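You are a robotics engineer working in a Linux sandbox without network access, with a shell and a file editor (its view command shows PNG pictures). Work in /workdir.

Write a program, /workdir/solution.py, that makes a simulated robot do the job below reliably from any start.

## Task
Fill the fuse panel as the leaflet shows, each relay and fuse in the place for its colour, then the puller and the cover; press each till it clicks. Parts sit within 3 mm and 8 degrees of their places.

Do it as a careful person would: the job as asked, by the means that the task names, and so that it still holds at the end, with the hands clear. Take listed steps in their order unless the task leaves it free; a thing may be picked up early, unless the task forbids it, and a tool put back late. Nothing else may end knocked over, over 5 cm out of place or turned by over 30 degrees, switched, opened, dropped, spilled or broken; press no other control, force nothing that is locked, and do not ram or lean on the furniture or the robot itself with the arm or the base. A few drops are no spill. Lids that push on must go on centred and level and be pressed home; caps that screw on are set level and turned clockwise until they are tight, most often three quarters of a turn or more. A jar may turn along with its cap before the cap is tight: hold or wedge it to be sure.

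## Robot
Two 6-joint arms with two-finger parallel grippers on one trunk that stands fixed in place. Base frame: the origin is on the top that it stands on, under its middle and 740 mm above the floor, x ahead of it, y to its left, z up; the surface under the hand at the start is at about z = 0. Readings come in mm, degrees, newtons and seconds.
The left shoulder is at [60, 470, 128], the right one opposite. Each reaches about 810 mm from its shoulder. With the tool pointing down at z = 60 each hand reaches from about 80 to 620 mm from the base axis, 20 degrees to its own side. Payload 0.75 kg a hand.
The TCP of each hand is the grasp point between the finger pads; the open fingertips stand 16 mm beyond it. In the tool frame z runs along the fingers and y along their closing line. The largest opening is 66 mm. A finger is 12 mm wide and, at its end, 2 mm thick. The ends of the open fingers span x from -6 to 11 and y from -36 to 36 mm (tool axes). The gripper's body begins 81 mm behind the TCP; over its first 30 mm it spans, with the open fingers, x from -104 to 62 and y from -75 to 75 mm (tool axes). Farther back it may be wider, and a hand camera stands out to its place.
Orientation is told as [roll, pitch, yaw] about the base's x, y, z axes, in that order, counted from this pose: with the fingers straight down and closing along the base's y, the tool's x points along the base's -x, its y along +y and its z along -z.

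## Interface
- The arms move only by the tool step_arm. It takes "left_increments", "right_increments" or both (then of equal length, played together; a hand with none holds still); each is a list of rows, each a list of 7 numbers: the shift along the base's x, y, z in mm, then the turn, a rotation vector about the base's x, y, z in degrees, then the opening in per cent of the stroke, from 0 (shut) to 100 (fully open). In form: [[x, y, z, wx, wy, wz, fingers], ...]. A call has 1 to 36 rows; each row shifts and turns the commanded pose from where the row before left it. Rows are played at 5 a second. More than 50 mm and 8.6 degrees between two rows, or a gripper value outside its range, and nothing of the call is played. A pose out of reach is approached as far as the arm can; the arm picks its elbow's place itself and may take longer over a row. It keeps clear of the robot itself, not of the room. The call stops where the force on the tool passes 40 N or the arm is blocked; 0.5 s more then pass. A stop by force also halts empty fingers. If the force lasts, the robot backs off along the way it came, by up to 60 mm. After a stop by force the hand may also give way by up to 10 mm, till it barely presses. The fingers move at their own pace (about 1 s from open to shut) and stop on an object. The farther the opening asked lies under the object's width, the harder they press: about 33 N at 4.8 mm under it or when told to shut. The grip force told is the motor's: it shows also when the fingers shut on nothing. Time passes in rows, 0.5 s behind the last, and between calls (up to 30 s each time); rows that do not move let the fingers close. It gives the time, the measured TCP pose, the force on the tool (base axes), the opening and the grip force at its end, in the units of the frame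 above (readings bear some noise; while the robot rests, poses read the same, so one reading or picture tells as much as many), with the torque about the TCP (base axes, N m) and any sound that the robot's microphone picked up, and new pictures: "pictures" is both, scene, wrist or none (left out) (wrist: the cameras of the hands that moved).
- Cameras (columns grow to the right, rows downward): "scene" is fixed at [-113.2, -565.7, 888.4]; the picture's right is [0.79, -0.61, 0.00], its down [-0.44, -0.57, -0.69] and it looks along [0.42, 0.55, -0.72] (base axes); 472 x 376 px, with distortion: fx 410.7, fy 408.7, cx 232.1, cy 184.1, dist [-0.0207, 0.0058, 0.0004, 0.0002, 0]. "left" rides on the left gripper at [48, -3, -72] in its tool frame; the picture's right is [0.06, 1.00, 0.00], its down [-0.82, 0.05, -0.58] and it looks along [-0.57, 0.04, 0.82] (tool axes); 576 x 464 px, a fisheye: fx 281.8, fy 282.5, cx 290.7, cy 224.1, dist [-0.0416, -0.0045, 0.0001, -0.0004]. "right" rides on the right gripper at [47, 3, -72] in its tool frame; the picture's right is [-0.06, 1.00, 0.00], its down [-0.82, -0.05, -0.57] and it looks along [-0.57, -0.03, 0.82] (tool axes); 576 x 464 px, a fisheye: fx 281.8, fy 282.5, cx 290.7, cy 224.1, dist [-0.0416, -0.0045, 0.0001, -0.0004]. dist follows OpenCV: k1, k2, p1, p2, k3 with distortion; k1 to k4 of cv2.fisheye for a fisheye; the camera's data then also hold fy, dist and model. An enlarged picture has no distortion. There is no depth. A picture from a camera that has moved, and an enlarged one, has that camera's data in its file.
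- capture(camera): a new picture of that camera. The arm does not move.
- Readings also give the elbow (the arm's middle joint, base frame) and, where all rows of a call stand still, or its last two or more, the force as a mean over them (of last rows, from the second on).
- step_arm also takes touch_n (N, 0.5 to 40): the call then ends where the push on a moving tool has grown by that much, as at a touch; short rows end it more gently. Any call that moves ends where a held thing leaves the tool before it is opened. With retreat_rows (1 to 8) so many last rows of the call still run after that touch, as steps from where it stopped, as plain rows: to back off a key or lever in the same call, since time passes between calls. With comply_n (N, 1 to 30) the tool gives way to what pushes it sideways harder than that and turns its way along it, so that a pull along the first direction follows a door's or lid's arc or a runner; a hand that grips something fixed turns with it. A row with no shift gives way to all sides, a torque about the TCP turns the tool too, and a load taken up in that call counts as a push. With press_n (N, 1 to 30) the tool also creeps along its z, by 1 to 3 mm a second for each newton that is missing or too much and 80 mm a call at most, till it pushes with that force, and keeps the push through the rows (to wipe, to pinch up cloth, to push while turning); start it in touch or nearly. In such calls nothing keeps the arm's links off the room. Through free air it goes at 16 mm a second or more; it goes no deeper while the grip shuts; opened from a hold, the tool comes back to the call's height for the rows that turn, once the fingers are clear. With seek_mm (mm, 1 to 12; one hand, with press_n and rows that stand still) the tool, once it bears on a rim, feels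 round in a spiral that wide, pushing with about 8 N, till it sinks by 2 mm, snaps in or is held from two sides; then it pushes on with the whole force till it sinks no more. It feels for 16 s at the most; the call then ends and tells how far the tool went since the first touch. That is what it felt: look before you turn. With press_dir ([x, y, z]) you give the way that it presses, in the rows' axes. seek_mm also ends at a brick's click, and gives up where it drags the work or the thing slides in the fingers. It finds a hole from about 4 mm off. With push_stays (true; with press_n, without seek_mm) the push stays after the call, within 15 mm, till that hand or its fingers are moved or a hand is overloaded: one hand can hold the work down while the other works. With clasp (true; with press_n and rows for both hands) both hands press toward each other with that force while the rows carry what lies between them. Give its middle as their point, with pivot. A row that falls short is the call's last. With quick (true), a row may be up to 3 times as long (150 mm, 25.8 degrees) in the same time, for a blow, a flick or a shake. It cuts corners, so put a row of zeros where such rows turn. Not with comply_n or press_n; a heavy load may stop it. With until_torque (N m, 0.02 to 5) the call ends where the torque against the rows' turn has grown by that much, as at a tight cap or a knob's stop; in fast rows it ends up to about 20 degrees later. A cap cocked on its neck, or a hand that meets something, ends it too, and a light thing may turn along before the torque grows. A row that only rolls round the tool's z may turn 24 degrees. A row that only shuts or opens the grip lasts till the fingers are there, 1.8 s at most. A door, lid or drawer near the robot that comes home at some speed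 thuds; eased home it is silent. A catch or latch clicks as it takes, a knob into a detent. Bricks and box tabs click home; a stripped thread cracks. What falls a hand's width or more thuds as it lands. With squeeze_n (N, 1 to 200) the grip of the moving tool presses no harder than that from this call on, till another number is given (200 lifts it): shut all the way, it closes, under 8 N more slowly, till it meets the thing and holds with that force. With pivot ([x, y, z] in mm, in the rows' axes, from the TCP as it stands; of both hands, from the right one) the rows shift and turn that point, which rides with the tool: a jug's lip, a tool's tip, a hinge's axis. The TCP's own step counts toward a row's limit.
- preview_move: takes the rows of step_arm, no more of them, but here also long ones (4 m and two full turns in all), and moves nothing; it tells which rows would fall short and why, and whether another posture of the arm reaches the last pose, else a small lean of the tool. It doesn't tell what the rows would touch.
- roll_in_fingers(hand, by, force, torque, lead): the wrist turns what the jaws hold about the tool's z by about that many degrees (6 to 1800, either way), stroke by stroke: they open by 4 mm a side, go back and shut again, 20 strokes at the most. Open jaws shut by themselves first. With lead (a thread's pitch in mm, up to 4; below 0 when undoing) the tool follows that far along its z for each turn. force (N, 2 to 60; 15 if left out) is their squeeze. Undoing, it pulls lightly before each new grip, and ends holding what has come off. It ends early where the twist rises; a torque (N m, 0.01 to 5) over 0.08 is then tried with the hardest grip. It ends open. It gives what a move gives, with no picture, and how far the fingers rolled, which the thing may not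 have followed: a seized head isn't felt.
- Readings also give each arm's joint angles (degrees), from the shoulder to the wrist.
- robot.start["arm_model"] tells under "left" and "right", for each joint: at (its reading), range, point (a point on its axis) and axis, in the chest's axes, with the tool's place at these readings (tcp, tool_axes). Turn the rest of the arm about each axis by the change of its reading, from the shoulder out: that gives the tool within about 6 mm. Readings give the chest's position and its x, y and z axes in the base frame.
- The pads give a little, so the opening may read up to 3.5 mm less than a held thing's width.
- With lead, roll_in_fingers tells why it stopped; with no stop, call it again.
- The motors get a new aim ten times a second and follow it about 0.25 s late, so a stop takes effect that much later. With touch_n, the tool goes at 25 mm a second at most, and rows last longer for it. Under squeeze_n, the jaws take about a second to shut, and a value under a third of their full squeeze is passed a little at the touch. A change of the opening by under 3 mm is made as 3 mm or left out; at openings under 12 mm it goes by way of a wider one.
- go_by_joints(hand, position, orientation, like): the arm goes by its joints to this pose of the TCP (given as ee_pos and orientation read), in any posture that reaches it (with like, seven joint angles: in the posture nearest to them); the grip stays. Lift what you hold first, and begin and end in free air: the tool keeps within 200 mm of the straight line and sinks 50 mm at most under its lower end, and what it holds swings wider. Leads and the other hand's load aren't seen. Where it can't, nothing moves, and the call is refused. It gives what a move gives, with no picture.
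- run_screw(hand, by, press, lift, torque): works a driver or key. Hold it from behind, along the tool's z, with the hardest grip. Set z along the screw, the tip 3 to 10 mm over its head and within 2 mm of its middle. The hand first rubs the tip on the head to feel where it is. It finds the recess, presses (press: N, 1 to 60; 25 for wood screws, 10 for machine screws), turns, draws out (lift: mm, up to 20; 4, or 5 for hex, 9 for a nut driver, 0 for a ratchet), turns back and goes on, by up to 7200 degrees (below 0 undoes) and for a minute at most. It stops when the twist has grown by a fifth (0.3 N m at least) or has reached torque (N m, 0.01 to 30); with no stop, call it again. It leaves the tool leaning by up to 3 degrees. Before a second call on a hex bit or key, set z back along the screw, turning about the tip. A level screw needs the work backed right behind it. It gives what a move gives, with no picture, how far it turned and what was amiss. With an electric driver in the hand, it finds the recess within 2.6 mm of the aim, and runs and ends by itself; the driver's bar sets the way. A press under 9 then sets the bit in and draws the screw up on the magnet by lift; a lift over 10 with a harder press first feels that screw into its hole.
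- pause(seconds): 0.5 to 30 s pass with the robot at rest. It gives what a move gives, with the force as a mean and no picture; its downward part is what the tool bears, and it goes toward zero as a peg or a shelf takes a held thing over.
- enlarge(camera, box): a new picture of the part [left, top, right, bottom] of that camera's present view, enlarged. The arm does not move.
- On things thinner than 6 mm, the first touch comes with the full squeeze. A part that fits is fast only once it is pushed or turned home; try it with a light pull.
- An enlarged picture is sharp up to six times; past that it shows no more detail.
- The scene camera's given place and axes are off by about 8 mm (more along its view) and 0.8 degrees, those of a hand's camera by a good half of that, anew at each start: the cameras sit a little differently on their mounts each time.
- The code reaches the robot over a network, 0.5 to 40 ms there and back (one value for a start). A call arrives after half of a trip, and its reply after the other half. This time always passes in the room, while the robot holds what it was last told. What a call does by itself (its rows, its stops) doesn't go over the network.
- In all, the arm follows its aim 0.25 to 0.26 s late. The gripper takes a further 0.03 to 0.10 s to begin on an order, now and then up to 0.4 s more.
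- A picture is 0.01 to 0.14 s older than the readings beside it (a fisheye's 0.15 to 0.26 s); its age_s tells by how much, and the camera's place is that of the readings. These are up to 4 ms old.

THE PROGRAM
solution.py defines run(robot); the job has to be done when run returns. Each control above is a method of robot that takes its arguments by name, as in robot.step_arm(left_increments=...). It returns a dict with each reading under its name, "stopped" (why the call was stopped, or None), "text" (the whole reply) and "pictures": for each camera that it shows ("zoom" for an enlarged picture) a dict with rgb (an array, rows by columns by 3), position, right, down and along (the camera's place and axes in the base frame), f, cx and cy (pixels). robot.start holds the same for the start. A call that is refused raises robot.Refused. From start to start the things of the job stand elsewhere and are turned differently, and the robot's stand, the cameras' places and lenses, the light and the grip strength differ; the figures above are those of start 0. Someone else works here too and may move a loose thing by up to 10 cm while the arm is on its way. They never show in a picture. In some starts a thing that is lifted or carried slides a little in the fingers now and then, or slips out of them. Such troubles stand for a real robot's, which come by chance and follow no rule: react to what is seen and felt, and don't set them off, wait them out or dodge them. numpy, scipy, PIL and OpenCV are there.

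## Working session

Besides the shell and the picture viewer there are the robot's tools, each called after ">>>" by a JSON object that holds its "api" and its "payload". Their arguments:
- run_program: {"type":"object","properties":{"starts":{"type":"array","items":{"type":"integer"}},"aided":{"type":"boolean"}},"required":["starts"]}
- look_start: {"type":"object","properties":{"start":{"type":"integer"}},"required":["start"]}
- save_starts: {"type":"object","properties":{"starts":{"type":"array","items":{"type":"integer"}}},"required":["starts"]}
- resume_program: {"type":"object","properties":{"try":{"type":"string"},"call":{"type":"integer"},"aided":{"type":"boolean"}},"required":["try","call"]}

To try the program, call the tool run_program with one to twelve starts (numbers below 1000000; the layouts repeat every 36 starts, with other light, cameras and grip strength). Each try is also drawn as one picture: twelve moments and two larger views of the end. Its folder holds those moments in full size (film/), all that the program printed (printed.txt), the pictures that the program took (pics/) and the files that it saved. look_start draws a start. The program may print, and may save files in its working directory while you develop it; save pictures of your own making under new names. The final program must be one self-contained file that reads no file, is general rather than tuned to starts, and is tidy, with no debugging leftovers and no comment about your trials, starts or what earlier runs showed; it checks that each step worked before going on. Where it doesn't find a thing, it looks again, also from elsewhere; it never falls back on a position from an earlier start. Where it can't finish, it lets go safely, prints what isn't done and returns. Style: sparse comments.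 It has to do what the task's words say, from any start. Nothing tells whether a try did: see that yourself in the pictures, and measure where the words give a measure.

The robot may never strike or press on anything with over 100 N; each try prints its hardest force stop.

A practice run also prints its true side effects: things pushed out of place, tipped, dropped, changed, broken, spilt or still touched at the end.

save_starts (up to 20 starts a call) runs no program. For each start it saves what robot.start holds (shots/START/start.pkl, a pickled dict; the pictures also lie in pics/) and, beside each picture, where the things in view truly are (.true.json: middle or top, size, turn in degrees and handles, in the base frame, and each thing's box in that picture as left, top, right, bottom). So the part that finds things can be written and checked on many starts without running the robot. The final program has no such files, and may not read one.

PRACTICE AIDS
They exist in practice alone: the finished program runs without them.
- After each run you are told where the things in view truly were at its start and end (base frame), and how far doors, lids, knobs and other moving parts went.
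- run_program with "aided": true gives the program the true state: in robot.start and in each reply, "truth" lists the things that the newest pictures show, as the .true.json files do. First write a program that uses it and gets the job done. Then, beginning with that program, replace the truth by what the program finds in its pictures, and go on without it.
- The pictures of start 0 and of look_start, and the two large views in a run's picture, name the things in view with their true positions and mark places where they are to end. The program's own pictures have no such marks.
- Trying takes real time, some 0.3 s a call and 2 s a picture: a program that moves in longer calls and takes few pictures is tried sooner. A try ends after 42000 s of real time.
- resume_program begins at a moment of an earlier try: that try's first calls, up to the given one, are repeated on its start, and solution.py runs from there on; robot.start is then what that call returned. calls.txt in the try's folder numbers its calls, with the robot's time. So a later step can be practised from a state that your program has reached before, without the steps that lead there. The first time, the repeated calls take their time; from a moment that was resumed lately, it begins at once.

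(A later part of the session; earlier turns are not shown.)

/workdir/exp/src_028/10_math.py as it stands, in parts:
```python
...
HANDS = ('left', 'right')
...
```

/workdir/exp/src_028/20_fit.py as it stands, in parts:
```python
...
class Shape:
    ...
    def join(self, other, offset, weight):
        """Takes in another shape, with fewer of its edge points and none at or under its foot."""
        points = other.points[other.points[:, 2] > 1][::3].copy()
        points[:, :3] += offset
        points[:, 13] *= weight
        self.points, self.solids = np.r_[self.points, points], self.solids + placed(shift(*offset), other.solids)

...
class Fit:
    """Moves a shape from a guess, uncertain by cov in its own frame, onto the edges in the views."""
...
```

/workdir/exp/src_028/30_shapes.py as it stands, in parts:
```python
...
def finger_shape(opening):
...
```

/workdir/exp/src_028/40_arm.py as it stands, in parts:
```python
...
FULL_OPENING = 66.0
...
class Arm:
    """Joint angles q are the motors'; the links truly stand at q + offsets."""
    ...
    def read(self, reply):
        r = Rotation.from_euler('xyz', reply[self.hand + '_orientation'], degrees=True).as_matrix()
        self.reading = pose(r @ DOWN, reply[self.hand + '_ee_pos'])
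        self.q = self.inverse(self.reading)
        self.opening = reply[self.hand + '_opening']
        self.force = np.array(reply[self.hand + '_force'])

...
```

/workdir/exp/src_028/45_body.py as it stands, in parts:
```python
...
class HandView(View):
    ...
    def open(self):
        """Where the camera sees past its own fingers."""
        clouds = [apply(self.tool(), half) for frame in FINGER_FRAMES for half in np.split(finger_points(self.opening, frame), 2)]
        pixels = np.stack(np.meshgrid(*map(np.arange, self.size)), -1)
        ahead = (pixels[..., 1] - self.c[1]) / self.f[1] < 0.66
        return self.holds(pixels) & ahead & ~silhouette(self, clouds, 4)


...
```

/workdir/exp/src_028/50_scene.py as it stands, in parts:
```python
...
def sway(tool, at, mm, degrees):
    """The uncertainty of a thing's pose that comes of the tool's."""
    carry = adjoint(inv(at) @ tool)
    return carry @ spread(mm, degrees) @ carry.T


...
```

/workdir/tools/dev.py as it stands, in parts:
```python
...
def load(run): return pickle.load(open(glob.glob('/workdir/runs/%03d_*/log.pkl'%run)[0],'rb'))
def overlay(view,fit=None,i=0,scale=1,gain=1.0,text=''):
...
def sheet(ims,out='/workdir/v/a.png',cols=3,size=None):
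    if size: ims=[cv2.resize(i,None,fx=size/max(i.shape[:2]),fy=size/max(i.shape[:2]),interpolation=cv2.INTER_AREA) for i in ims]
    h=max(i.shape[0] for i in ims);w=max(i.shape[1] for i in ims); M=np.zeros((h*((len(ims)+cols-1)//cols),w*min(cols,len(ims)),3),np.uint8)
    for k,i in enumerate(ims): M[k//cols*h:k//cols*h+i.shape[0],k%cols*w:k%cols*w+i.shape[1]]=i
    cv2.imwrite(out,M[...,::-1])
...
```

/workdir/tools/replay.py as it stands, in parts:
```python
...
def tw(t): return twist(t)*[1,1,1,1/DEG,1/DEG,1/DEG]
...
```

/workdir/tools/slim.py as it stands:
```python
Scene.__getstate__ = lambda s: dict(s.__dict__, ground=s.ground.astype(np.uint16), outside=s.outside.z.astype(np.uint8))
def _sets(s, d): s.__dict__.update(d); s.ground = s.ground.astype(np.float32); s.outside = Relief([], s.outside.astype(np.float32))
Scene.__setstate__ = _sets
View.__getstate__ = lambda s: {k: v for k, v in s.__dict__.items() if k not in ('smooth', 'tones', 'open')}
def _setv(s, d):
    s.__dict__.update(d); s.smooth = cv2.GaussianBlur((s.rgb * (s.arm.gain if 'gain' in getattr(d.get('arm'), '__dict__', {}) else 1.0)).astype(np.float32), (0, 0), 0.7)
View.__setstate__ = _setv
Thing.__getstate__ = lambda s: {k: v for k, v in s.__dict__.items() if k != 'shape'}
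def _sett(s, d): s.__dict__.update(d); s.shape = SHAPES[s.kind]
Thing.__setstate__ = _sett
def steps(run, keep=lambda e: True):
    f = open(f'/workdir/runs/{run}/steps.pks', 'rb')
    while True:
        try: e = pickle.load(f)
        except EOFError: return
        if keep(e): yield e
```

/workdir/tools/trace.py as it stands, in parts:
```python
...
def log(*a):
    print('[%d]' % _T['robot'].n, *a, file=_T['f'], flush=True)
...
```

>>> {"api": "run_program", "payload": {"starts": [37,72,74,76,77,78]}}

```text
start 37: the program crashed; ended at 1233 s after 819 calls; force stops 0; side effects: none; picture: runs/028_start37/film.png
truly, at the start (base frame, mm): cube relay middle [145.0, 16.0, 14.0], turned 170.0 degrees; cube relay middle [477.0, -198.0, 14.0], turned 157.0 degrees; cube relay middle [473.0, 138.0, 14.0], turned 45.0 degrees; slim relay middle [455.0, -277.0, 8.0], turned 27.0 degrees; slim relay middle [226.0, 158.0, 8.0], turned -117.0 degrees; maxi fuse middle [198.0, 23.0, 4.0], turned -167.0 degrees; maxi fuse middle [170.0, 340.0, 4.0], turned -22.0 degrees; maxi fuse middle [466.0, -111.0, 4.0], turned -60.0 degrees; maxi fuse middle [450.0, 49.0, 4.0], turned -119.0 degrees; maxi fuse middle [121.0, 115.0, 4.0], turned -133.0 degrees; maxi fuse middle [449.0, 229.0, 4.0], turned -94.0 degrees; maxi fuse middle [77.0, 74.0, 4.0], turned -15.0 degrees; maxi fuse middle [272.0, 184.0, 4.0], turned -179.0 degrees; fuse puller middle [389.0, -199.0, 25.0], turned -90.0 degrees; panel cover middle [366.0, 440.0, 38.0], turned 138.0 degrees; spare fuse middle [325.0, 218.0, 21.0], turned -90.0 degrees
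truly, at the end (base frame, mm): 
teal slim: the teal slim slipped out of the right hand
yellow fuse: the yellow fuse slipped out of the left hand
yellow fuse: the fingers missed it
red fuse: the red fuse slipped out of the left hand
yellow fuse: there is no way to take it
yellow fuse: there is no way to take it
yellow fuse: there is no way to take it
yellow fuse: there is no way to take it
yellow fuse: there is no way to take it
yellow fuse: there is no way to take it
yellow fuse: there is no way to take it
yellow fuse: there is no way to take it
yellow fuse: there is no way to take it
yellow fuse: there is no way to take it
yellow fuse: there is no way to take it
Traceback (most recent call last):
  File "solution.py", line 1924, in install
    if self.bring(self.locate(kind, colour, seat), seat):
       ~~~~~~~~~~^^^^^^^^^^^^^^^^^^^^^^^^^^^^^^^^^^^^^^^
  File "solution.py", line 2249, in g
    try: r = f(self, *a, **k)
             ~^^^^^^^^^^^^^^^
  File "solution.py", line 1937, in bring
    thing, seat, plan = self.make_room(thing, cramping)
                        ~~~~~~~~~~~~~~^^^^^^^^^^^^^^^^^
  File "solution.py", line 1981, in make_room
    raise Trouble('there is no way to take it')
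<run_path>.Trouble: there is no way to take it

During handling of the above exception, another exception occurred:

Traceback (most recent call last):
  File "solution.py", line 2294, in run
    try: _run(robot)
         ~~~~^^^^^^^
  File "solution.py", line 2200, in run
    fitter.install(*scene.due())
    ~~~~~~~~~~~~~~^^^^^^^^^^^^^^
  File "solution.py", line 2249, in g
    try: r = f(self, *a, **k)
             ~^^^^^^^^^^^^^^^
  File "solution.py", line 1929, in install
    self.recover()
    ~~~~~~~~~~~~^^
  File "solution.py", line 2249, in g
    try: r = f(self, *a, **k)
             ~^^^^^^^^^^^^^^^
  File "solution.py", line 2259, in _recover
    if _T['k'] > _T.get('limit', 14): raise SystemError('too many troubles')
                                      ^^^^^^^^^^^^^^^^^^^^^^^^^^^^^^^^^^^^^^
SystemError: too many troubles

start 72: the program ran to its end; ended at 1363 s after 875 calls; force stops 0; side effects: none; picture: runs/028_start72/film.png
truly, at the start (base frame, mm): cube relay middle [358.0, -74.0, 14.0], turned -9.0 degrees; cube relay middle [184.0, 73.0, 14.0], turned -81.0 degrees; cube relay middle [375.0, -183.0, 14.0], turned 4.0 degrees; slim relay middle [447.0, -8.0, 8.0], turned -70.0 degrees; slim relay middle [445.0, 68.0, 8.0], turned -119.0 degrees; maxi fuse middle [194.0, 184.0, 4.0], turned 137.0 degrees; maxi fuse middle [208.0, 126.0, 4.0], turned -42.0 degrees; maxi fuse middle [221.0, 449.0, 4.0], turned -51.0 degrees; maxi fuse middle [232.0, 249.0, 4.0], turned -95.0 degrees; maxi fuse middle [489.0, 226.0, 4.0], turned 23.0 degrees; maxi fuse middle [131.0, 237.0, 4.0], turned -169.0 degrees; maxi fuse middle [459.0, 345.0, 4.0], turned -113.0 degrees; fuse puller middle [266.0, -118.0, 25.0], turned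 -93.0 degrees; panel cover middle [362.0, 532.0, 38.0], turned 74.0 degrees; relay carrier middle [212.0, -89.0, 8.0], turned -93.0 degrees; spare fuse middle [325.0, 318.0, 21.0], turned -90.0 degrees
truly, at the end (base frame, mm): cube relay middle [343.0, 129.0, 52.0], turned -89.0 degrees; cube relay middle [343.0, 168.0, 52.0], turned -89.0 degrees; cube relay middle [343.0, 207.0, 53.0], turned -89.0 degrees; slim relay middle [343.0, 97.0, 52.0], turned -89.0 degrees; slim relay middle [343.0, 72.0, 52.0], turned -90.0 degrees; maxi fuse middle [289.0, 212.0, 50.0], turned 90.0 degrees; maxi fuse middle [289.0, 102.0, 50.0], turned 90.0 degrees; maxi fuse middle [289.0, 168.0, 50.0], turned 90.0 degrees; maxi fuse middle [289.0, 58.0, 50.0], turned 90.0 degrees; maxi fuse middle [289.0, 124.0, 50.0], turned 90.0 degrees; maxi fuse middle [289.0, 190.0, 50.0], turned 90.0 degrees; maxi fuse middle [289.0, 80.0, 50.0], turned -90.0 degrees; maxi fuse middle [289.0, 146.0, 50.0], turned -90.0 degrees; fuse puller middle [343.0, 50.0, 53.0], turned 90.0 degrees; panel cover middle [315.0, 135.0, 62.0], turned -90.0 degrees; filter element middle [255.0, -320.0, 31.0], turned -90.0 degrees
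orange fuse: the orange fuse slipped out of the left hand
yellow fuse: it does not lie as expected
blue fuse: the blue fuse slipped out of the left hand
white puller: the white puller slipped out of the right hand

start 74: the program crashed; ended at 1018 s after 804 calls; force stops 1, the hardest at 40 N; side effects: panel relay is still touched; picture: runs/028_start74/film.png
truly, at the start (base frame, mm): cube relay middle [455.0, 125.0, 14.0], turned 84.0 degrees; cube relay middle [117.0, -114.0, 14.0], turned -141.0 degrees; cube relay middle [139.0, -178.0, 14.0], turned -139.0 degrees; slim relay middle [153.0, -3.0, 8.0], turned -163.0 degrees; slim relay middle [470.0, -264.0, 8.0], turned 170.0 degrees; maxi fuse middle [383.0, 350.0, 4.0], turned -69.0 degrees; maxi fuse middle [429.0, -21.0, 4.0], turned -102.0 degrees; maxi fuse middle [456.0, 207.0, 4.0], turned 56.0 degrees; maxi fuse middle [430.0, 46.0, 4.0], turned -151.0 degrees; maxi fuse middle [180.0, 320.0, 4.0], turned 100.0 degrees; maxi fuse middle [331.0, 348.0, 4.0], turned 9.0 degrees; maxi fuse middle [153.0, 46.0, 4.0], turned -11.0 degrees; maxi fuse middle [485.0, 289.0, 4.0], turned 26.0 degrees; fuse puller middle [381.0, -206.0, 25.0], turned -90.0 degrees; panel cover middle [327.0, 481.0, 38.0], turned -179.0 degrees; spare fuse middle [325.0, 218.0, 21.0], turned -90.0 degrees
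truly, at the end (base frame, mm): cube relay middle [343.0, 107.0, 53.0], turned -89.0 degrees; cube relay middle [343.0, 68.0, 52.0], turned -90.0 degrees; cube relay middle [343.0, 29.0, 52.0], turned -89.0 degrees; slim relay middle [334.0, 8.0, 78.0], turned -90.0 degrees; slim relay middle [470.0, -264.0, 8.0], turned 170.0 degrees; maxi fuse middle [383.0, 350.0, 4.0], turned -69.0 degrees; maxi fuse middle [429.0, -21.0, 4.0], turned -102.0 degrees; maxi fuse middle [456.0, 207.0, 4.0], turned 56.0 degrees; maxi fuse middle [430.0, 46.0, 4.0], turned -151.0 degrees; maxi fuse middle [180.0, 320.0, 4.0], turned 100.0 degrees; maxi fuse middle [331.0, 348.0, 4.0], turned 9.0 degrees; maxi fuse middle [153.0, 46.0, 4.0], turned -11.0 degrees; maxi fuse middle [485.0, 289.0, 4.0], turned 26.0 degrees; fuse puller middle [381.0, -206.0, 25.0], turned -90.0 degrees; panel cover middle [327.0, 481.0, 38.0], turned -179.0 degrees; relay carrier middle [325.0, -180.0, 8.0], turned -90.0 degrees
as expected
black cube: it does not lie as expected
black cube: it does not lie as expected
black cube: it sits badly in the fingers
purple slim: something is in the way of the right hand
purple slim: it did not click
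purple slim: it does not lie as expected
purple slim: it does not lie as expected
purple slim: something is in the way of the right hand
purple slim: it does not lie as expected
purple slim: it sits badly in the fingers
purple slim: it sits badly in the fingers
purple slim: something is in the way of the right hand
Traceback (most recent call last):
  File "solution.py", line 1924, in install
    if self.bring(self.locate(kind, colour, seat), seat):
       ~~~~~~~~~~^^^^^^^^^^^^^^^^^^^^^^^^^^^^^^^^^^^^^^^
  File "solution.py", line 2249, in g
    try: r = f(self, *a, **k)
             ~^^^^^^^^^^^^^^^
  File "solution.py", line 1954, in bring
    if self.plug_in(seat, next(dither)):
       ~~~~~~~~~~~~^^^^^^^^^^^^^^^^^^^^
  File "solution.py", line 2249, in g
    try: r = f(self, *a, **k)
             ~^^^^^^^^^^^^^^^
  File "solution.py", line 2107, in plug_in
    body.line_up(arm, at(travel + 4), at(travel - 5), 0.8)
    ~~~~~~~~~~~~^^^^^^^^^^^^^^^^^^^^^^^^^^^^^^^^^^^^^^^^^^
  File "solution.py", line 2249, in g
    try: r = f(self, *a, **k)
             ~^^^^^^^^^^^^^^^
  File "solution.py", line 757, in line_up
    raise Trouble(f'something is in the way of the {arm.hand} hand')
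<run_path>.Trouble: something is in the way of the right hand

During handling of the above exception, another exception occurred:

Traceback (most recent call last):
  File "solution.py", line 2294, in run
    try: _run(robot)
         ~~~~^^^^^^^
  File "solution.py", line 2200, in run
    fitter.install(*scene.due())
    ~~~~~~~~~~~~~~^^^^^^^^^^^^^^
  File "solution.py", line 2249, in g
    try: r = f(self, *a, **k)
             ~^^^^^^^^^^^^^^^
  File "solution.py", line 1929, in install
    self.recover()
    ~~~~~~~~~~~~^^
  File "solution.py", line 2249, in g
    try: r = f(self, *a, **k)
             ~^^^^^^^^^^^^^^^
  File "solution.py", line 2259, in _recover
    if _T['k'] > _T.get('limit', 14): raise SystemError('too many troubles')
                                      ^^^^^^^^^^^^^^^^^^^^^^^^^^^^^^^^^^^^^^
SystemError: too many troubles

start 76: the program ran to its end; ended at 1212 s after 844 calls; force stops 0; side effects: none; picture: runs/028_start76/film.png
truly, at the start (base frame, mm): cube relay middle [157.0, -281.0, 14.0], turned -149.0 degrees; cube relay middle [429.0, -272.0, 14.0], turned -167.0 degrees; cube relay middle [188.0, 161.0, 14.0], turned -107.0 degrees; slim relay middle [453.0, -209.0, 8.0], turned -117.0 degrees; slim relay middle [419.0, 101.0, 8.0], turned 0.0 degrees; maxi fuse middle [369.0, 177.0, 7.0], turned 89.0 degrees; maxi fuse middle [147.0, 3.0, 4.0], turned -164.0 degrees; maxi fuse middle [479.0, 124.0, 4.0], turned 102.0 degrees; maxi fuse middle [442.0, 233.0, 4.0], turned -19.0 degrees; maxi fuse middle [441.0, -6.0, 4.0], turned 132.0 degrees; maxi fuse middle [473.0, 169.0, 4.0], turned -44.0 degrees; maxi fuse middle [465.0, 279.0, 4.0], turned -100.0 degrees; maxi fuse middle [138.0, 84.0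, 4.0], turned -16.0 degrees; fuse puller middle [386.0, -238.0, 25.0], turned -84.0 degrees; panel cover middle [471.0, 438.0, 38.0], turned -86.0 degrees; spare fuse middle [325.0, 218.0, 21.0], turned -90.0 degrees
truly, at the end (base frame, mm): cube relay middle [343.0, 107.0, 52.0], turned -91.0 degrees; cube relay middle [343.0, 68.0, 52.0], turned -90.0 degrees; cube relay middle [343.0, 29.0, 52.0], turned -91.0 degrees; slim relay middle [343.0, -3.0, 52.0], turned -90.0 degrees; slim relay middle [343.0, -28.0, 52.0], turned -89.0 degrees; maxi fuse middle [289.0, 112.0, 50.0], turned -90.0 degrees; maxi fuse middle [289.0, 90.0, 50.0], turned -90.0 degrees; maxi fuse middle [289.0, 68.0, 50.0], turned -90.0 degrees; maxi fuse middle [289.0, -42.0, 50.0], turned 90.0 degrees; maxi fuse middle [289.0, 24.0, 50.0], turned 90.0 degrees; maxi fuse middle [289.0, 2.0, 50.0], turned 90.0 degrees; maxi fuse middle [289.0, -20.0, 50.0], turned -90.0 degrees; maxi fuse middle [289.0, 46.0, 50.0], turned 90.0 degrees; fuse puller middle [343.0, -50.0, 53.0], turned 90.0 degrees; panel cover middle [315.0, 35.0, 62.0], turned 90.0 degrees; filter element middle [255.0, -420.0, 31.0], turned -90.0 degrees
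black cube: the black cube slipped out of the left hand
white puller: the white puller slipped out of the right hand

start 77: the program crashed; ended at 2854 s after 1845 calls; force stops 4, the hardest at 46 N; side effects: none; picture: runs/028_start77/film.png
truly, at the start (base frame, mm): cube relay middle [465.0, -88.0, 14.0], turned 46.0 degrees; cube relay middle [200.0, 151.0, 14.0], turned 94.0 degrees; cube relay middle [323.0, -98.0, 19.0], turned -90.0 degrees; slim relay middle [155.0, -253.0, 8.0], turned 12.0 degrees; slim relay middle [152.0, 14.0, 8.0], turned -70.0 degrees; maxi fuse middle [401.0, 98.0, 4.0], turned 110.0 degrees; maxi fuse middle [329.0, 158.0, 12.0], turned 90.0 degrees; maxi fuse middle [482.0, 93.0, 4.0], turned 83.0 degrees; maxi fuse middle [447.0, 183.0, 4.0], turned -95.0 degrees; maxi fuse middle [220.0, -3.0, 4.0], turned -82.0 degrees; maxi fuse middle [470.0, -21.0, 4.0], turned 118.0 degrees; maxi fuse middle [189.0, 292.0, 4.0], turned 49.0 degrees; maxi fuse middle [512.0, 250.0, 4.0], turned -108.0 degrees; fuse puller middle [434.0, -247.0, 25.0], turned -91.0 degrees; panel cover middle [384.0, 448.0, 38.0], turned -141.0 degrees; spare fuse middle [325.0, 218.0, 21.0], turned -90.0 degrees
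truly, at the end (base frame, mm): cube relay middle [343.0, 29.0, 53.0], turned -91.0 degrees; cube relay middle [343.0, 68.0, 52.0], turned -91.0 degrees; cube relay middle [343.0, 107.0, 53.0], turned -91.0 degrees; slim relay middle [343.0, -2.0, 53.0], turned -90.0 degrees; slim relay middle [343.0, -28.0, 52.0], turned -90.0 degrees; maxi fuse middle [289.0, 112.0, 50.0], turned -90.0 degrees; maxi fuse middle [289.0, 2.0, 50.0], turned -90.0 degrees; maxi fuse middle [289.0, 68.0, 50.0], turned 90.0 degrees; maxi fuse middle [289.0, 46.0, 50.0], turned 90.0 degrees; maxi fuse middle [289.0, 24.0, 50.0], turned 90.0 degrees; maxi fuse middle [289.0, 90.0, 50.0], turned -90.0 degrees; maxi fuse middle [186.0, 294.0, 4.0], turned 48.0 degrees; maxi fuse middle [512.0, 250.0, 4.0], turned -108.0 degrees; fuse puller middle [434.0, -247.0, 25.0], turned -91.0 degrees; panel cover middle [384.0, 448.0, 38.0], turned -141.0 degrees; fuse carrier middle [325.0, 250.0, 8.0], turned -90.0 degrees
grey cube: it does not lie as expected
purple slim: the right hand was stopped: stopped in row 4 (right hand): the force on the tool passed its limit at 45 N (the readings are from after the stop); the commanded pose is now the measured one
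purple slim: it does not lie as expected
purple slim: it does not lie as expected
purple slim: the fingers missed it
teal slim: it sits badly in the fingers
teal slim: it sits badly in the fingers
teal slim: it sits badly in the fingers
teal slim: it sits badly in the fingers
teal slim: it sits badly in the fingers
teal slim: something is in the way of the right hand
orange fuse: it does not lie as expected
blue fuse: the blue fuse slipped out of the left hand
blue fuse: it does not lie as expected
orange fuse: the fingers missed it
Traceback (most recent call last):
  File "solution.py", line 1924, in install
    if self.bring(self.locate(kind, colour, seat), seat):
       ~~~~~~~~~~^^^^^^^^^^^^^^^^^^^^^^^^^^^^^^^^^^^^^^^
  File "solution.py", line 2249, in g
    try: r = f(self, *a, **k)
             ~^^^^^^^^^^^^^^^
  File "solution.py", line 1940, in bring
    self.pick(thing, *plan)
    ~~~~~~~~~^^^^^^^^^^^^^^
  File "solution.py", line 2249, in g
    try: r = f(self, *a, **k)
             ~^^^^^^^^^^^^^^^
  File "solution.py", line 2013, in pick
    raise Trouble('the fingers missed it')
<run_path>.Trouble: the fingers missed it

During handling of the above exception, another exception occurred:

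Traceback (most recent call last):
  File "solution.py", line 2294, in run
    try: _run(robot)
         ~~~~^^^^^^^
  File "solution.py", line 2200, in run
    fitter.install(*scene.due())
    ~~~~~~~~~~~~~~^^^^^^^^^^^^^^
  File "solution.py", line 2249, in g
    try: r = f(self, *a, **k)
             ~^^^^^^^^^^^^^^^
  File "solution.py", line 1929, in install
    self.recover()
    ~~~~~~~~~~~~^^
  File "solution.py", line 2249, in g
    try: r = f(self, *a, **k)
             ~^^^^^^^^^^^^^^^
  File "solution.py", line 2259, in _recover
    if _T['k'] > _T.get('limit', 14): raise SystemError('too many troubles')
                                      ^^^^^^^^^^^^^^^^^^^^^^^^^^^^^^^^^^^^^^
SystemError: too many troubles

start 78: the program ran to its end; ended at 1333 s after 905 calls; force stops 0; side effects: none; picture: runs/028_start78/film.png
truly, at the start (base frame, mm): cube relay middle [223.0, 16.0, 14.0], turned 178.0 degrees; cube relay middle [465.0, -14.0, 14.0], turned 89.0 degrees; cube relay middle [94.0, 3.0, 14.0], turned -114.0 degrees; slim relay middle [149.0, 60.0, 8.0], turned -108.0 degrees; slim relay middle [137.0, -96.0, 8.0], turned 88.0 degrees; maxi fuse middle [156.0, 147.0, 4.0], turned -35.0 degrees; maxi fuse middle [445.0, 285.0, 4.0], turned -78.0 degrees; maxi fuse middle [429.0, 50.0, 4.0], turned -136.0 degrees; maxi fuse middle [440.0, 233.0, 4.0], turned 115.0 degrees; maxi fuse middle [326.0, 214.0, 9.0], turned 90.0 degrees; maxi fuse middle [154.0, 358.0, 4.0], turned -33.0 degrees; maxi fuse middle [397.0, 233.0, 4.0], turned 164.0 degrees; maxi fuse middle [436.0, 139.0, 4.0], turned 104.0 degrees; fuse puller middle [366.0, -149.0, 25.0], turned -78.0 degrees; panel cover middle [388.0, 494.0, 38.0], turned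 54.0 degrees; relay carrier middle [306.0, -134.0, 8.0], turned -78.0 degrees
truly, at the end (base frame, mm): cube relay middle [343.0, 79.0, 53.0], turned -89.0 degrees; cube relay middle [343.0, 118.0, 52.0], turned -90.0 degrees; cube relay middle [343.0, 157.0, 52.0], turned -90.0 degrees; slim relay middle [343.0, 47.0, 52.0], turned -90.0 degrees; slim relay middle [343.0, 22.0, 52.0], turned -90.0 degrees; maxi fuse middle [289.0, 162.0, 50.0], turned -90.0 degrees; maxi fuse middle [289.0, 140.0, 50.0], turned 90.0 degrees; maxi fuse middle [289.0, 118.0, 50.0], turned -90.0 degrees; maxi fuse middle [289.0, 8.0, 50.0], turned -90.0 degrees; maxi fuse middle [289.0, 74.0, 50.0], turned -90.0 degrees; maxi fuse middle [289.0, 52.0, 50.0], turned 90.0 degrees; maxi fuse middle [289.0, 30.0, 50.0], turned -90.0 degrees; maxi fuse middle [289.0, 96.0, 50.0], turned -90.0 degrees; fuse puller middle [343.0, 0.0, 53.0], turned 90.0 degrees; panel cover middle [315.0, 85.0, 63.0], turned 90.0 degrees; filter element middle [255.0, -370.0, 31.0], turned -90.0 degrees
grey cube: it does not lie as expected
orange fuse: the orange fuse slipped out of the left hand
clear cover: the clear cover slipped out of the left hand
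Giving up: not all things are to be found. Not done: clear cover
```

```bash
cd /workdir; grep -v -e push -e ' grip ' runs/028_start74/trace.txt | cut -c1-190 | sed -n '12,110p'
```

```text
[34] INSTALL 0 ('cube', 'black') t=58 real=60 wait=45
[34]   examine black?[142, -173, 20]0.77
[36]     fit sight right 0.15 n40 [-1.7  2.9  1.2  0.2 -0.1  0.4]
[37]     seen black[138, -172, 14]0.95
[37]   pick black[138, -172, 14]0.95 right axis 0 open+10 tilt 0 skew 0
[40]     fit behold right 0.10 n26 [-2.9 -2.9 -5.4  0.   3.8 -0.1]
[40] TROUBLE it does not lie as expected
[40]   recover
[42]   examine black?[451, 114, 20]0.82
[46]     fit sight left 0.86 n18 [ 3.5  0.1 -1.6  0.2 -0.4  0.3]
[47]     seen black[454, 114, 14]0.96
[47]   pick black[454, 114, 14]0.96 left axis 0 open+10 tilt 0 skew 0
[49]     fit behold left 0.90 n141 [ 0.8 -1.4 -0.3  0.6  0.1  0.5]
[53]     line_up [-0.6  0.3 -0.1]
[57]     fit look_in_hand left 0.95 n211 [ 0.1 -1.8  0.5 -0.3 -0.2  0. ]
[57]   set down [183.8 -66.   23.2]
[62]   pick black[194, -66, 14]0.90 right axis 0 open+10 tilt 0 skew 0
[66]     fit behold right 0.90 n189 [-4.   0.2 -1.3  0.6  0.1 -0.3]
[68]     line_up [-0.4 -0.8  0.5]
[72]     fit look_in_hand right 0.87 n164 [-2.   0.3 -0.4  0.5  2.6  0.3]
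[72]   hand over at [210.   0. 120.]
[74]     fit look_in_hand right 0.84 n156 [ 0.  -0.1  0.6 -2.5  0.3 -0.1]
[77]     fit hand_over left 0.94 n174 [-5.4 -1.3  6.   1.6  0.  -0.2]
[83]     line_up [-0.4  0.7  0.3]
[90]     fit look_in_hand left 0.95 n199 [ 0.   0.2  2.3  0.3 -0.   0.1]
[90]     stripe 0 1.37
[90]     stripe 0 1.37
[90]   plug in left axis 1 depth 13.3 yaw 1
[92]     fit look_in_hand left 0.90 n182 [ 0.  -0.2 -0.1 -0.2  0.  -0.1]
[92]     stripe 0 1.20
[92]     stripe 0 1.20
[93]     fit sight left 0.91 n427 [ 0.5  0.2  0.7 -0.1 -0.3  0.2]
[97]     line_up [ 0.2 -0.2  0. ]
[99]     fit sight left 0.91 n349 [-0.   0.1 -0.   0.  -0.   0. ]
[107]   plugged True
[107] INSTALL 1 ('cube', 'grey') t=186 real=171 wait=148
[107]   examine grey?[119, -108, 20]0.77
[110]     fit sight right 0.87 n193 [-3.4  4.8  3.5  0.4 -0.1  0.6]
[111]     seen grey[118, -111, 14]0.94 black?[91, -216, 20]0.30
[111]   pick grey[118, -111, 14]0.94 right axis 0 open+10 tilt 0 skew 0
[114]     fit behold right 0.08 n10 [ 3.1 -0.3  0.8  0.  -0.6  0.1]
[114] TROUBLE it does not lie as expected
[114]   recover
[116]   examine grey?[118, -111, 14]0.94
[119]     fit sight right 0.83 n475 [ 0.8 -7.3 -4.9 -0.6 -0.3 -0. ]
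[120]     seen black?[91, -216, 20]0.30 orange[147, 54, 4]0.93 purple[158, 4, 8]0.92 grey[119, -109, 14]0.86
[120]   pick grey[119, -109, 14]0.86 right axis 0 open+10 tilt 0 skew 0
[122]     fit behold right 0.91 n184 [-1.9 -5.1 -1.5  0.7  0.1  0.4]
[124]     line_up [-0.3 -0.5  0.6]
[128]     fit look_in_hand right 0.79 n154 [-2.   0.1 -0.4 -0.1  1.6  0. ]
[128]   hand over at [170.   0. 120.]
[130]     fit look_in_hand right 0.83 n155 [0.1 0.7 0.2 0.5 0.2 0.4]
[133]     fit hand_over left 0.62 n111 [-3.5  0.9  1.4 -0.1  0.7  0. ]
[135]     line_up [-0.4  0.   0.2]
[142]     fit look_in_hand left 0.68 n140 [-1.4 -0.3  4.8  0.2  0.1  0. ]
[142]     stripe 0 1.46
[142]     fit look_in_hand left 0.96 n196 [-2.5  0.   8.4 -0.2 -1.  -0. ]
[142]     stripe 0 1.47
[142]     stripe 0 1.47
[142]   plug in left axis 1 depth 19.5 yaw 1
[144]     fit look_in_hand left 0.89 n176 [-0.1  0.   0.2  0.   0.  -0. ]
[144]     stripe 0 1.34
[144]     stripe 0 1.34
[145]     fit sight left 0.95 n455 [ 0.6  0.4  0.6  0.  -0.4  0.1]
[147]     line_up [0.3 0.3 0.9]
[149]     fit sight left 0.93 n390 [ 0.3 -0.   0.2 -0.1 -0.   0. ]
[158]   plugged True
[158] INSTALL 2 ('cube', 'black') t=271 real=237 wait=206
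[158]   examine black?[91, -216, 20]0.30
[161]     fit sight right 0.82 n12 [-1.   2.7  2.1  0.3 -0.1  0.3]
[162]     seen black[89, -212, 14]0.87
[162]   pick black[89, -212, 14]0.87 right axis 0 open+10 tilt 0 skew 0
[165]     fit behold right 0.24 n44 [ 3.3 -0.9 -1.9  0.1  0.2  0.1]
[165] TROUBLE it does not lie as expected
[165]   recover
[167]   examine black?[89, -212, 14]0.87
[170]     fit sight right 0.21 n49 [-4.5  2.7 -4.8 -0.5  0.4  0.6]
[171]     seen black[85, -212, 14]0.86
[171]   pick black[85, -212, 14]0.86 right axis 0 open+10 tilt 0 skew 0
[173]     fit behold right 0.41 n91 [ 2.  -1.3 -1.6  0.1  0.   0.1]
[173] TROUBLE it does not lie as expected
[173]   recover
[175]   examine black?[85, -212, 14]0.86
[177]     fit sight right 0.94 n16 [-4.3  8.8  2.6  0.6 -0.   1. ]
[178]     seen black[95, -204, 14]0.88
[178]   pick black[95, -204, 14]0.88 right axis 0 open+10 tilt 0 skew 0
[181]     fit behold right 0.30 n41 [ 2.  -2.9  3.5  0.4 -0.  -0.1]
[181] TROUBLE it does not lie as expected
[181]   recover
[183]   examine black?[95, -204, 14]0.88
[185]     fit sight right 0.00 n0 [0. 0. 0. 0. 0. 0.]
[186]     seen black[109, -211, 14]0.89
[186]   pick black[109, -211, 14]0.89 right axis 1 open+10 tilt 0 skew 0
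[188]     fit behold right 0.89 n175 [ 0.2 -0.7 -0.4 -0.3  0.3 -0.6]
[190]     line_up [-0.4  0.2  0.5]
[194]     fit look_in_hand right 0.85 n178 [ 1.8  1.8 -0.2 -0.4 -0.2 -0.2]
[194]   hand over at [170.   0. 120.]
[197]     fit look_in_hand right 0.97 n207 [ 0.1 -0.3  0.1 -0.4 -0.   0.3]
[200]     fit hand_over left 0.43 n92 [ 5.5 -1.3  1.3 -0.1  1.  -0. ]
```

```bash
cd /workdir; head -12 runs/028_start74/trace.txt | cut -c1-260; echo; head -16 runs/028_start77/trace.txt | cut -c1-260; for r in runs/02[5678]*; do echo -n "$r "; grep -m1 survey $r/trace.txt | sed 's/.*survey//; s/carriers.*//; s/array//g' | tr -s ' '; done
```

```text
[18]     fit sight right 0.87 n639 [ 0.6 -0.3  2.9 -0.9 -0.   0.4]
[18]     fit sight right 0.65 n407 [ 0.9 -1.8  1.4 -1.3 -0.6 -0.2]
[18]     fit sight left 0.96 n688 [ 0.9  0.3  1.1  1.8 -1.4 -0.3]
[18]     fit sight left 0.90 n539 [-0.5  0.2  4.9  1.3 -1.8  0.1]
[21]     fit sight left 0.94 n632 [ 2.6  1.1 -0.5  0.4 -0.4  0.1]
[23]     fit sight left 0.97 n682 [ 0.4 -0.1  0.1 -0.1  0.4  0.2]
[25]     fit sight left 0.93 n646 [ 1.4  0.5 -0.1  0.3  0.   0.1]
[28]     fit sight right 0.92 n638 [ 2.7 -7.7 -5.6 -0.4  0.  -0. ]
[30]     fit sight right 0.94 n654 [ 1.5  2.6 -1.7 -0.3  0.5  0. ]
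[32]     fit sight right 0.89 n595 [  7.5 -11.9  -4.2  -0.4   0.6   0. ]
[34] survey 10 [313.   30.7   0.    0.   -0.   -0.5] [array([ 0.5, -0.6,  0.3, -2.8, -0.6,  2.2]), array([-0.5,  0.1, -0.3, -0.2, -0.1,  0.9])] carriers [array([ 321.5, -183.3]), array([325.1, 245.5])] cover [329.2 476.9  -0.    0.    0.   89.9] black?[451, 11
[34] INSTALL 0 ('cube', 'black') t=58 real=60 wait=45

[18]     fit sight right 0.95 n678 [-1.4  2.2 -6.  -0.2  0.4  0.2]
[18]     fit sight right 0.88 n497 [ 0.5  4.7 -7.8 -0.2  0.2 -0.1]
[18]     fit sight left 0.97 n685 [-1.5  0.1 -1.9  0.   2.6 -0. ]
[18]     fit sight left 0.95 n558 [-3.9 -1.5  3.2 -1.2  3.2 -0.6]
[21]     fit sight left 0.93 n642 [-0.3 -1.3  0.3 -0.4  0.4  0. ]
[23]     fit sight left 0.97 n721 [-0.5 -0.2 -0.3 -0.3  0.3  0. ]
[25]     fit sight left 0.95 n658 [-1.1 -1.5 -0.  -0.3  0.7 -0. ]
[28]     fit sight right 0.91 n641 [ 2.5  3.1 -2.   0.1 -0.1 -0.4]
[30]     fit sight right 0.97 n713 [-0.5 -0.1 -2.   0.2 -0.  -0.2]
[32]     fit sight right 0.94 n653 [ 0.4  5.9 -1.9  0.1  0.1 -0.2]
[34] survey 10 [317.8  36.1  -0.   -0.    0.   -0.5] [array([-1.5,  0.4, -0.2,  3.6, -1.2,  0.9]), array([ 0.1, -0.7, -1.1,  1.8, -0.2,  3. ])] carriers [array([329.1, 252.1]), array([ 379. , -219.2])] cover [388.9 449.2  -0.    0.   -0.  129. ] black?[321, -1
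[34] INSTALL 0 ('cube', 'black') t=57 real=55 wait=43
[34]   examine black?[249, -436, 20]0.57
[36]     fit sight right 1.00 n4 [-0.1  0.7  2.   0.2 -0.   0. ]
[37]     seen black?[265, -410, 23]0.65 black?[282, -422, 23]0.64
[37]   examine black?[282, -422, 23]0.64
runs/025_start12  11 [318.1 -18.1 -0. -0. 0. -0.2] [([-0.1, 0.3, -0.3, -0.5, -1.2, 3.7]), ([ 0.9, 0. , 0.2, -3.2, -0.8, 0.5])] 
runs/025_start14  10 [316.2 35.3 0. 0. -0. 0. ] [([ 0.7, -0.5, 0.2, -1.2, 0.2, -1.2]), ([-0.4, -0.2, 0.5, 0.9, -0.3, 2.3])] 
runs/025_start17  11 [308.5 136.9 -0. -0. -0. 0.2] [([ 0.6, -0.7, 0.6, -0.7, 1.5, -0.3]), ([-0.4, -0.6, 0.5, 2.2, 0.6, 1.7])] 
runs/025_start18  11 [264. -21. -0. 0. 0. -0.5] [([ 0.6, 0. , -0.2, -3.2, -0.6, -0.3]), ([ 1.3, -0.5, 0.9, -4.7, 0.2, -1.4])] 
runs/025_start19  12 [267.7 90.2 -0. -0. -0. 0.4] [([-0.8, -0.2, 0.3, 3.3, -0.1, -0.1]), ([-0.4, 0. , -0.3, 3. , -1.9, -1.1])] 
runs/025_start9  10 [310.7 35.2 0. 0. -0. -0.1] [([-0.5, -0.2, 0.4, 1.2, 0.8, 2.6]), ([ 0. , -0.5, 0.5, -0.1, 0.7, 3.3])] 
runs/026_start15  12 [312.8 -11.9 -0. 0. 0. 0.8] [([ 0.5, 0. , 0.3, 0.7, 2.2, -0.1]), ([ 1.5, 0.1, -0.2, -2. , -1.2, -1.8])] 
runs/026_start16  12 [314.5 137.7 -0. 0. -0. 0.1] [([-0.1, -0. , 0.1, 0.7, 0.6, 2.7]), ([-1.6, 0. , -0.5, 4.9, 0.7, 5.4])] 
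runs/026_start39  10 [311.7 35.6 -0. -0. -0. -0.3] [([-0.3, -0.2, 0.6, 0.7, 0.2, 1.9]), ([-1.5, -0.4, 0.8, 3.6, 1.5, -4.1])] 
runs/026_start46  10 [317.5 -13.4 0. 0. -0. 0.2] [([ 0.7, -0.6, 0.4, -0.8, -0.1, -3.5]), ([-1.1, -0.5, 0.9, 3.1, -1.1, 4.7])] 
runs/026_start48  10 [317. -18.3 -0. -0. 0. -0.2] [([-0.3, 0.4, -0.5, -0.2, -0.9, 3.3]), ([ 0.9, 0. , 0.3, -3.2, -0.8, 0.5])] 
runs/026_start54  11 [264.1 -20.6 -0. 0. 0. -0.4] [([ 0.6, -0. , -0.3, -3.2, -0.5, -0.3]), ([ 1.3, -0.5, 0.9, -4.8, 0.1, -1.4])] 
runs/027_start36  13 [314.2 135.9 -0. -0. -0. 0.4] [([ 1.5, -0.3, 0.4, -2.6, 0.8, 0.5]), ([-0.4, 0.1, 0.1, 1.3, -0.3, 2.1])] 
runs/027_start37  11 [316. 32.6 0. -0. -0. 0.2] [([ 1.4, -0.3, 0.6, -4.2, -0.4, 0.3]), ([ 1.1, -0.1, 0.3, -3. , -0.7, 0.4])] 
runs/027_start38  11 [316.4 32.7 0. 0. -0. -0.2] [([ 1. , -0.6, 0.3, -2.9, -0.6, 2.6]), ([-0.1, -0.5, 0.7, -0.1, -0.3, 0.9])] 
runs/027_start40  9 [311. 34.3 0. 0. -0. -0.1] [([-0.4, -0.2, 0.6, 0.7, 0.1, 2.2]), ([ 0.1, -0. , 0.3, -0.5, 1.3, 1.8])] 
runs/027_start41  10 [320.6 36.7 0. 0. -0. -0. ] [([-1.3, 0.5, -0.3, 3.8, -1.3, 0.7]), ([-0.4, -0.2, -0.4, 1.4, -1.4, 0.9])] 
runs/027_start42  10 [315. 80. -0. -0. -0. -1.2] [([-0.3, -0.2, 0.1, -1.4, -1.5, -1.9]), ([-0.2, -0.2, 0.4, -2.2, 2.3, -0.6])] 
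runs/028_start37  11 [316.3 32.7 0. -0. -0. 0.2] [([ 1.4, -0.3, 0.7, -4.2, -0.4, 0.3]), ([ 1.1, -0.1, 0.3, -3. , -0.8, 0.4])] 
runs/028_start72  12 [314. 135.1 -0. -0. -0. 0.4] [([ 1.4, -0.1, 0.2, -2.7, 1. , 0.5]), ([-0.1, 0.1, 0.1, 0.6, -0.1, 2.9])] 
runs/028_start74  10 [313. 30.7 0. 0. -0. -0.5] [([ 0.5, -0.6, 0.3, -2.8, -0.6, 2.2]), ([-0.5, 0.1, -0.3, -0.2, -0.1, 0.9])] 
runs/028_start76  10 [311.6 35. 0. 0. -0. -0.2] [([-0.3, -0. , 0.3, 0.7, 0.5, 2.3]), ([ 0.2, -0.1, 0.3, -0.9, 1. , 2.1])] 
runs/028_start77  10 [317.8 36.1 -0. -0. 0. -0.5] [([-1.5, 0.4, -0.2, 3.6, -1.2, 0.9]), ([ 0.1, -0.7, -1.1, 1.8, -0.2, 3. ])] 
runs/028_start78  10 [315.1 78.7 -0. 0. -0. -1.1] [([-0.4, -0. , -0.2, -1.4, -1.4, -2.2]), ([-0.2, -0.3, 0.5, -2.2, 2.3, -0.5])] 
```

```bash
cd /workdir; cat > exp/m1.py <<'E'
exec(open('/workdir/tools/replay.py').read())
ims=[]
for r in sorted(glob.glob('/workdir/runs/02[5678]*')):
    start=pickle.load(open(r+'/log.pks','rb'))['reply']; o=[]
    for h in HANDS:
        arm=Arm(start,h); view=HandView(start['pictures'][h],arm); view.at=arm.mount
        fit=Fit(finger_shape(FULL_OPENING),np.eye(4),sway(arm.mount,np.eye(4),[3,3,5],[.3,.3,.5]),[view],floor=0.03)
        o.append('%.2f n%3d %s'%(fit.share,fit.count,' '.join('%5.1f'%x for x in tw(fit.at))))
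        if h=='right' and r[-2:] in ('74','77','38'): ims.append(overlay(view,fit,text=r[-11:]))
    print(r[-11:],' | '.join(o))
sheet([i[100:420,80:500] for i in ims],'v/a.png',3)
E
python3 exp/m1.py
```

```text
025_start12 0.99 n199  -2.8   0.7  -5.1   0.4  -0.1  -0.2 | 0.99 n197   1.9  -2.3   5.3  -0.2   0.1   0.1
025_start14 0.97 n196  -1.4  -4.8  -1.8   0.0   0.1   0.1 | 0.99 n197   9.3   3.0  -1.6   0.1   0.2  -0.5
025_start17 0.99 n197   4.0  -1.4  -0.0   0.4   0.4  -0.7 | 0.96 n194  -0.3   0.7   3.6   0.1  -0.0  -0.5
025_start18 0.99 n196  -1.8   2.0   4.7  -0.0   0.2   0.0 | 0.96 n190   0.1   0.7  -8.7  -0.1   0.0  -0.3
025_start19 0.97 n194  -5.2  -2.5   4.5   0.1   0.0  -0.0 | 0.98 n195  -1.3  -5.5   1.7  -0.0  -0.2   0.3
/025_start9 0.99 n198  -2.5   0.3   4.7   0.1   0.2   0.0 | 0.99 n198   3.8   1.7  -4.3   0.2  -0.1  -0.2
026_start15 0.98 n197  -1.4   6.3  -8.1   0.4  -0.1  -0.4 | 0.97 n196   1.6  -4.7  -5.2   0.3  -0.0  -0.1
026_start16 0.96 n197   4.6  -1.8  -2.0  -0.2  -0.0   0.1 | 0.97 n194  -4.9  -1.1   5.1  -0.1   0.1   0.0
026_start39 0.99 n199   1.5  -3.0  -1.8   0.4  -0.3  -0.3 | 0.95 n192   5.0  -2.4  -1.4  -0.1  -0.2  -0.0
026_start46 0.97 n195   1.5  -3.0  -2.2  -0.0  -0.1  -0.0 | 0.98 n196  -6.5  -2.8   4.4  -0.1   0.2   0.0
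026_start48 0.99 n198  -1.8  -3.0  -0.2   0.5   0.0   0.1 | 0.99 n200  -1.8   0.3   5.4  -0.2  -0.0  -0.1
026_start54 0.97 n193   3.5   0.6   2.2  -0.1  -0.0   0.2 | 0.98 n194  -1.5   1.3   0.9  -0.0   0.2  -0.0
027_start36 0.99 n198  -6.4  -3.9   2.0   0.4   0.2  -0.2 | 0.94 n183  -3.5  -5.2  -4.1   0.4  -0.2  -0.0
027_start37 0.99 n198  -2.6  -0.8   2.7   0.2  -0.2  -0.0 | 0.98 n195   4.2   1.8   1.0  -0.3  -0.1  -0.2
027_start38 0.99 n197   3.2   1.1  -3.8  -0.1  -0.1  -0.3 | 0.97 n197  -3.8   2.4   4.5  -0.2   0.0  -0.0
027_start40 0.98 n194  -6.4   5.1  11.7  -0.1   0.3   0.0 | 0.99 n197  -2.1  -0.9   2.1   0.2  -0.1   0.2
027_start41 0.99 n199   6.1  -4.5  -6.6   0.1   0.1   0.3 | 0.98 n197   3.8   3.9   2.2   0.0  -0.2  -0.4
027_start42 0.99 n199   2.4   1.1   1.6  -0.2   0.1   0.3 | 0.96 n192   3.9  -3.4  -6.6  -0.0   0.1   0.1
028_start37 0.99 n198  -2.6  -0.8   2.7   0.2  -0.2  -0.0 | 0.98 n195   4.2   1.8   1.0  -0.3  -0.1  -0.2
028_start72 0.99 n201  -8.9  -4.2   0.2   0.2  -0.1   0.0 | 0.95 n193   3.0   2.3  -3.3  -0.1   0.1  -0.5
028_start74 0.99 n196  -1.4  -0.2   0.6   0.0   0.2  -0.2 | 0.37 n 74  -2.9   2.8  -2.1   0.0  -0.0  -0.1
028_start76 0.97 n195   0.8   4.1   0.3  -0.3   0.1   0.2 | 0.98 n196   2.6  -0.7   0.4   0.1   0.3   0.2
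028_start77 0.99 n197   3.9   2.8  -3.7   0.1  -0.3   0.1 | 0.94 n182   2.4  -1.9   0.6  -0.4   0.1   0.8
028_start78 0.98 n199   5.6   0.0 -11.1  -0.1   0.0   0.4 | 0.97 n196   1.8   0.8   2.1  -0.3  -0.1   0.1
```

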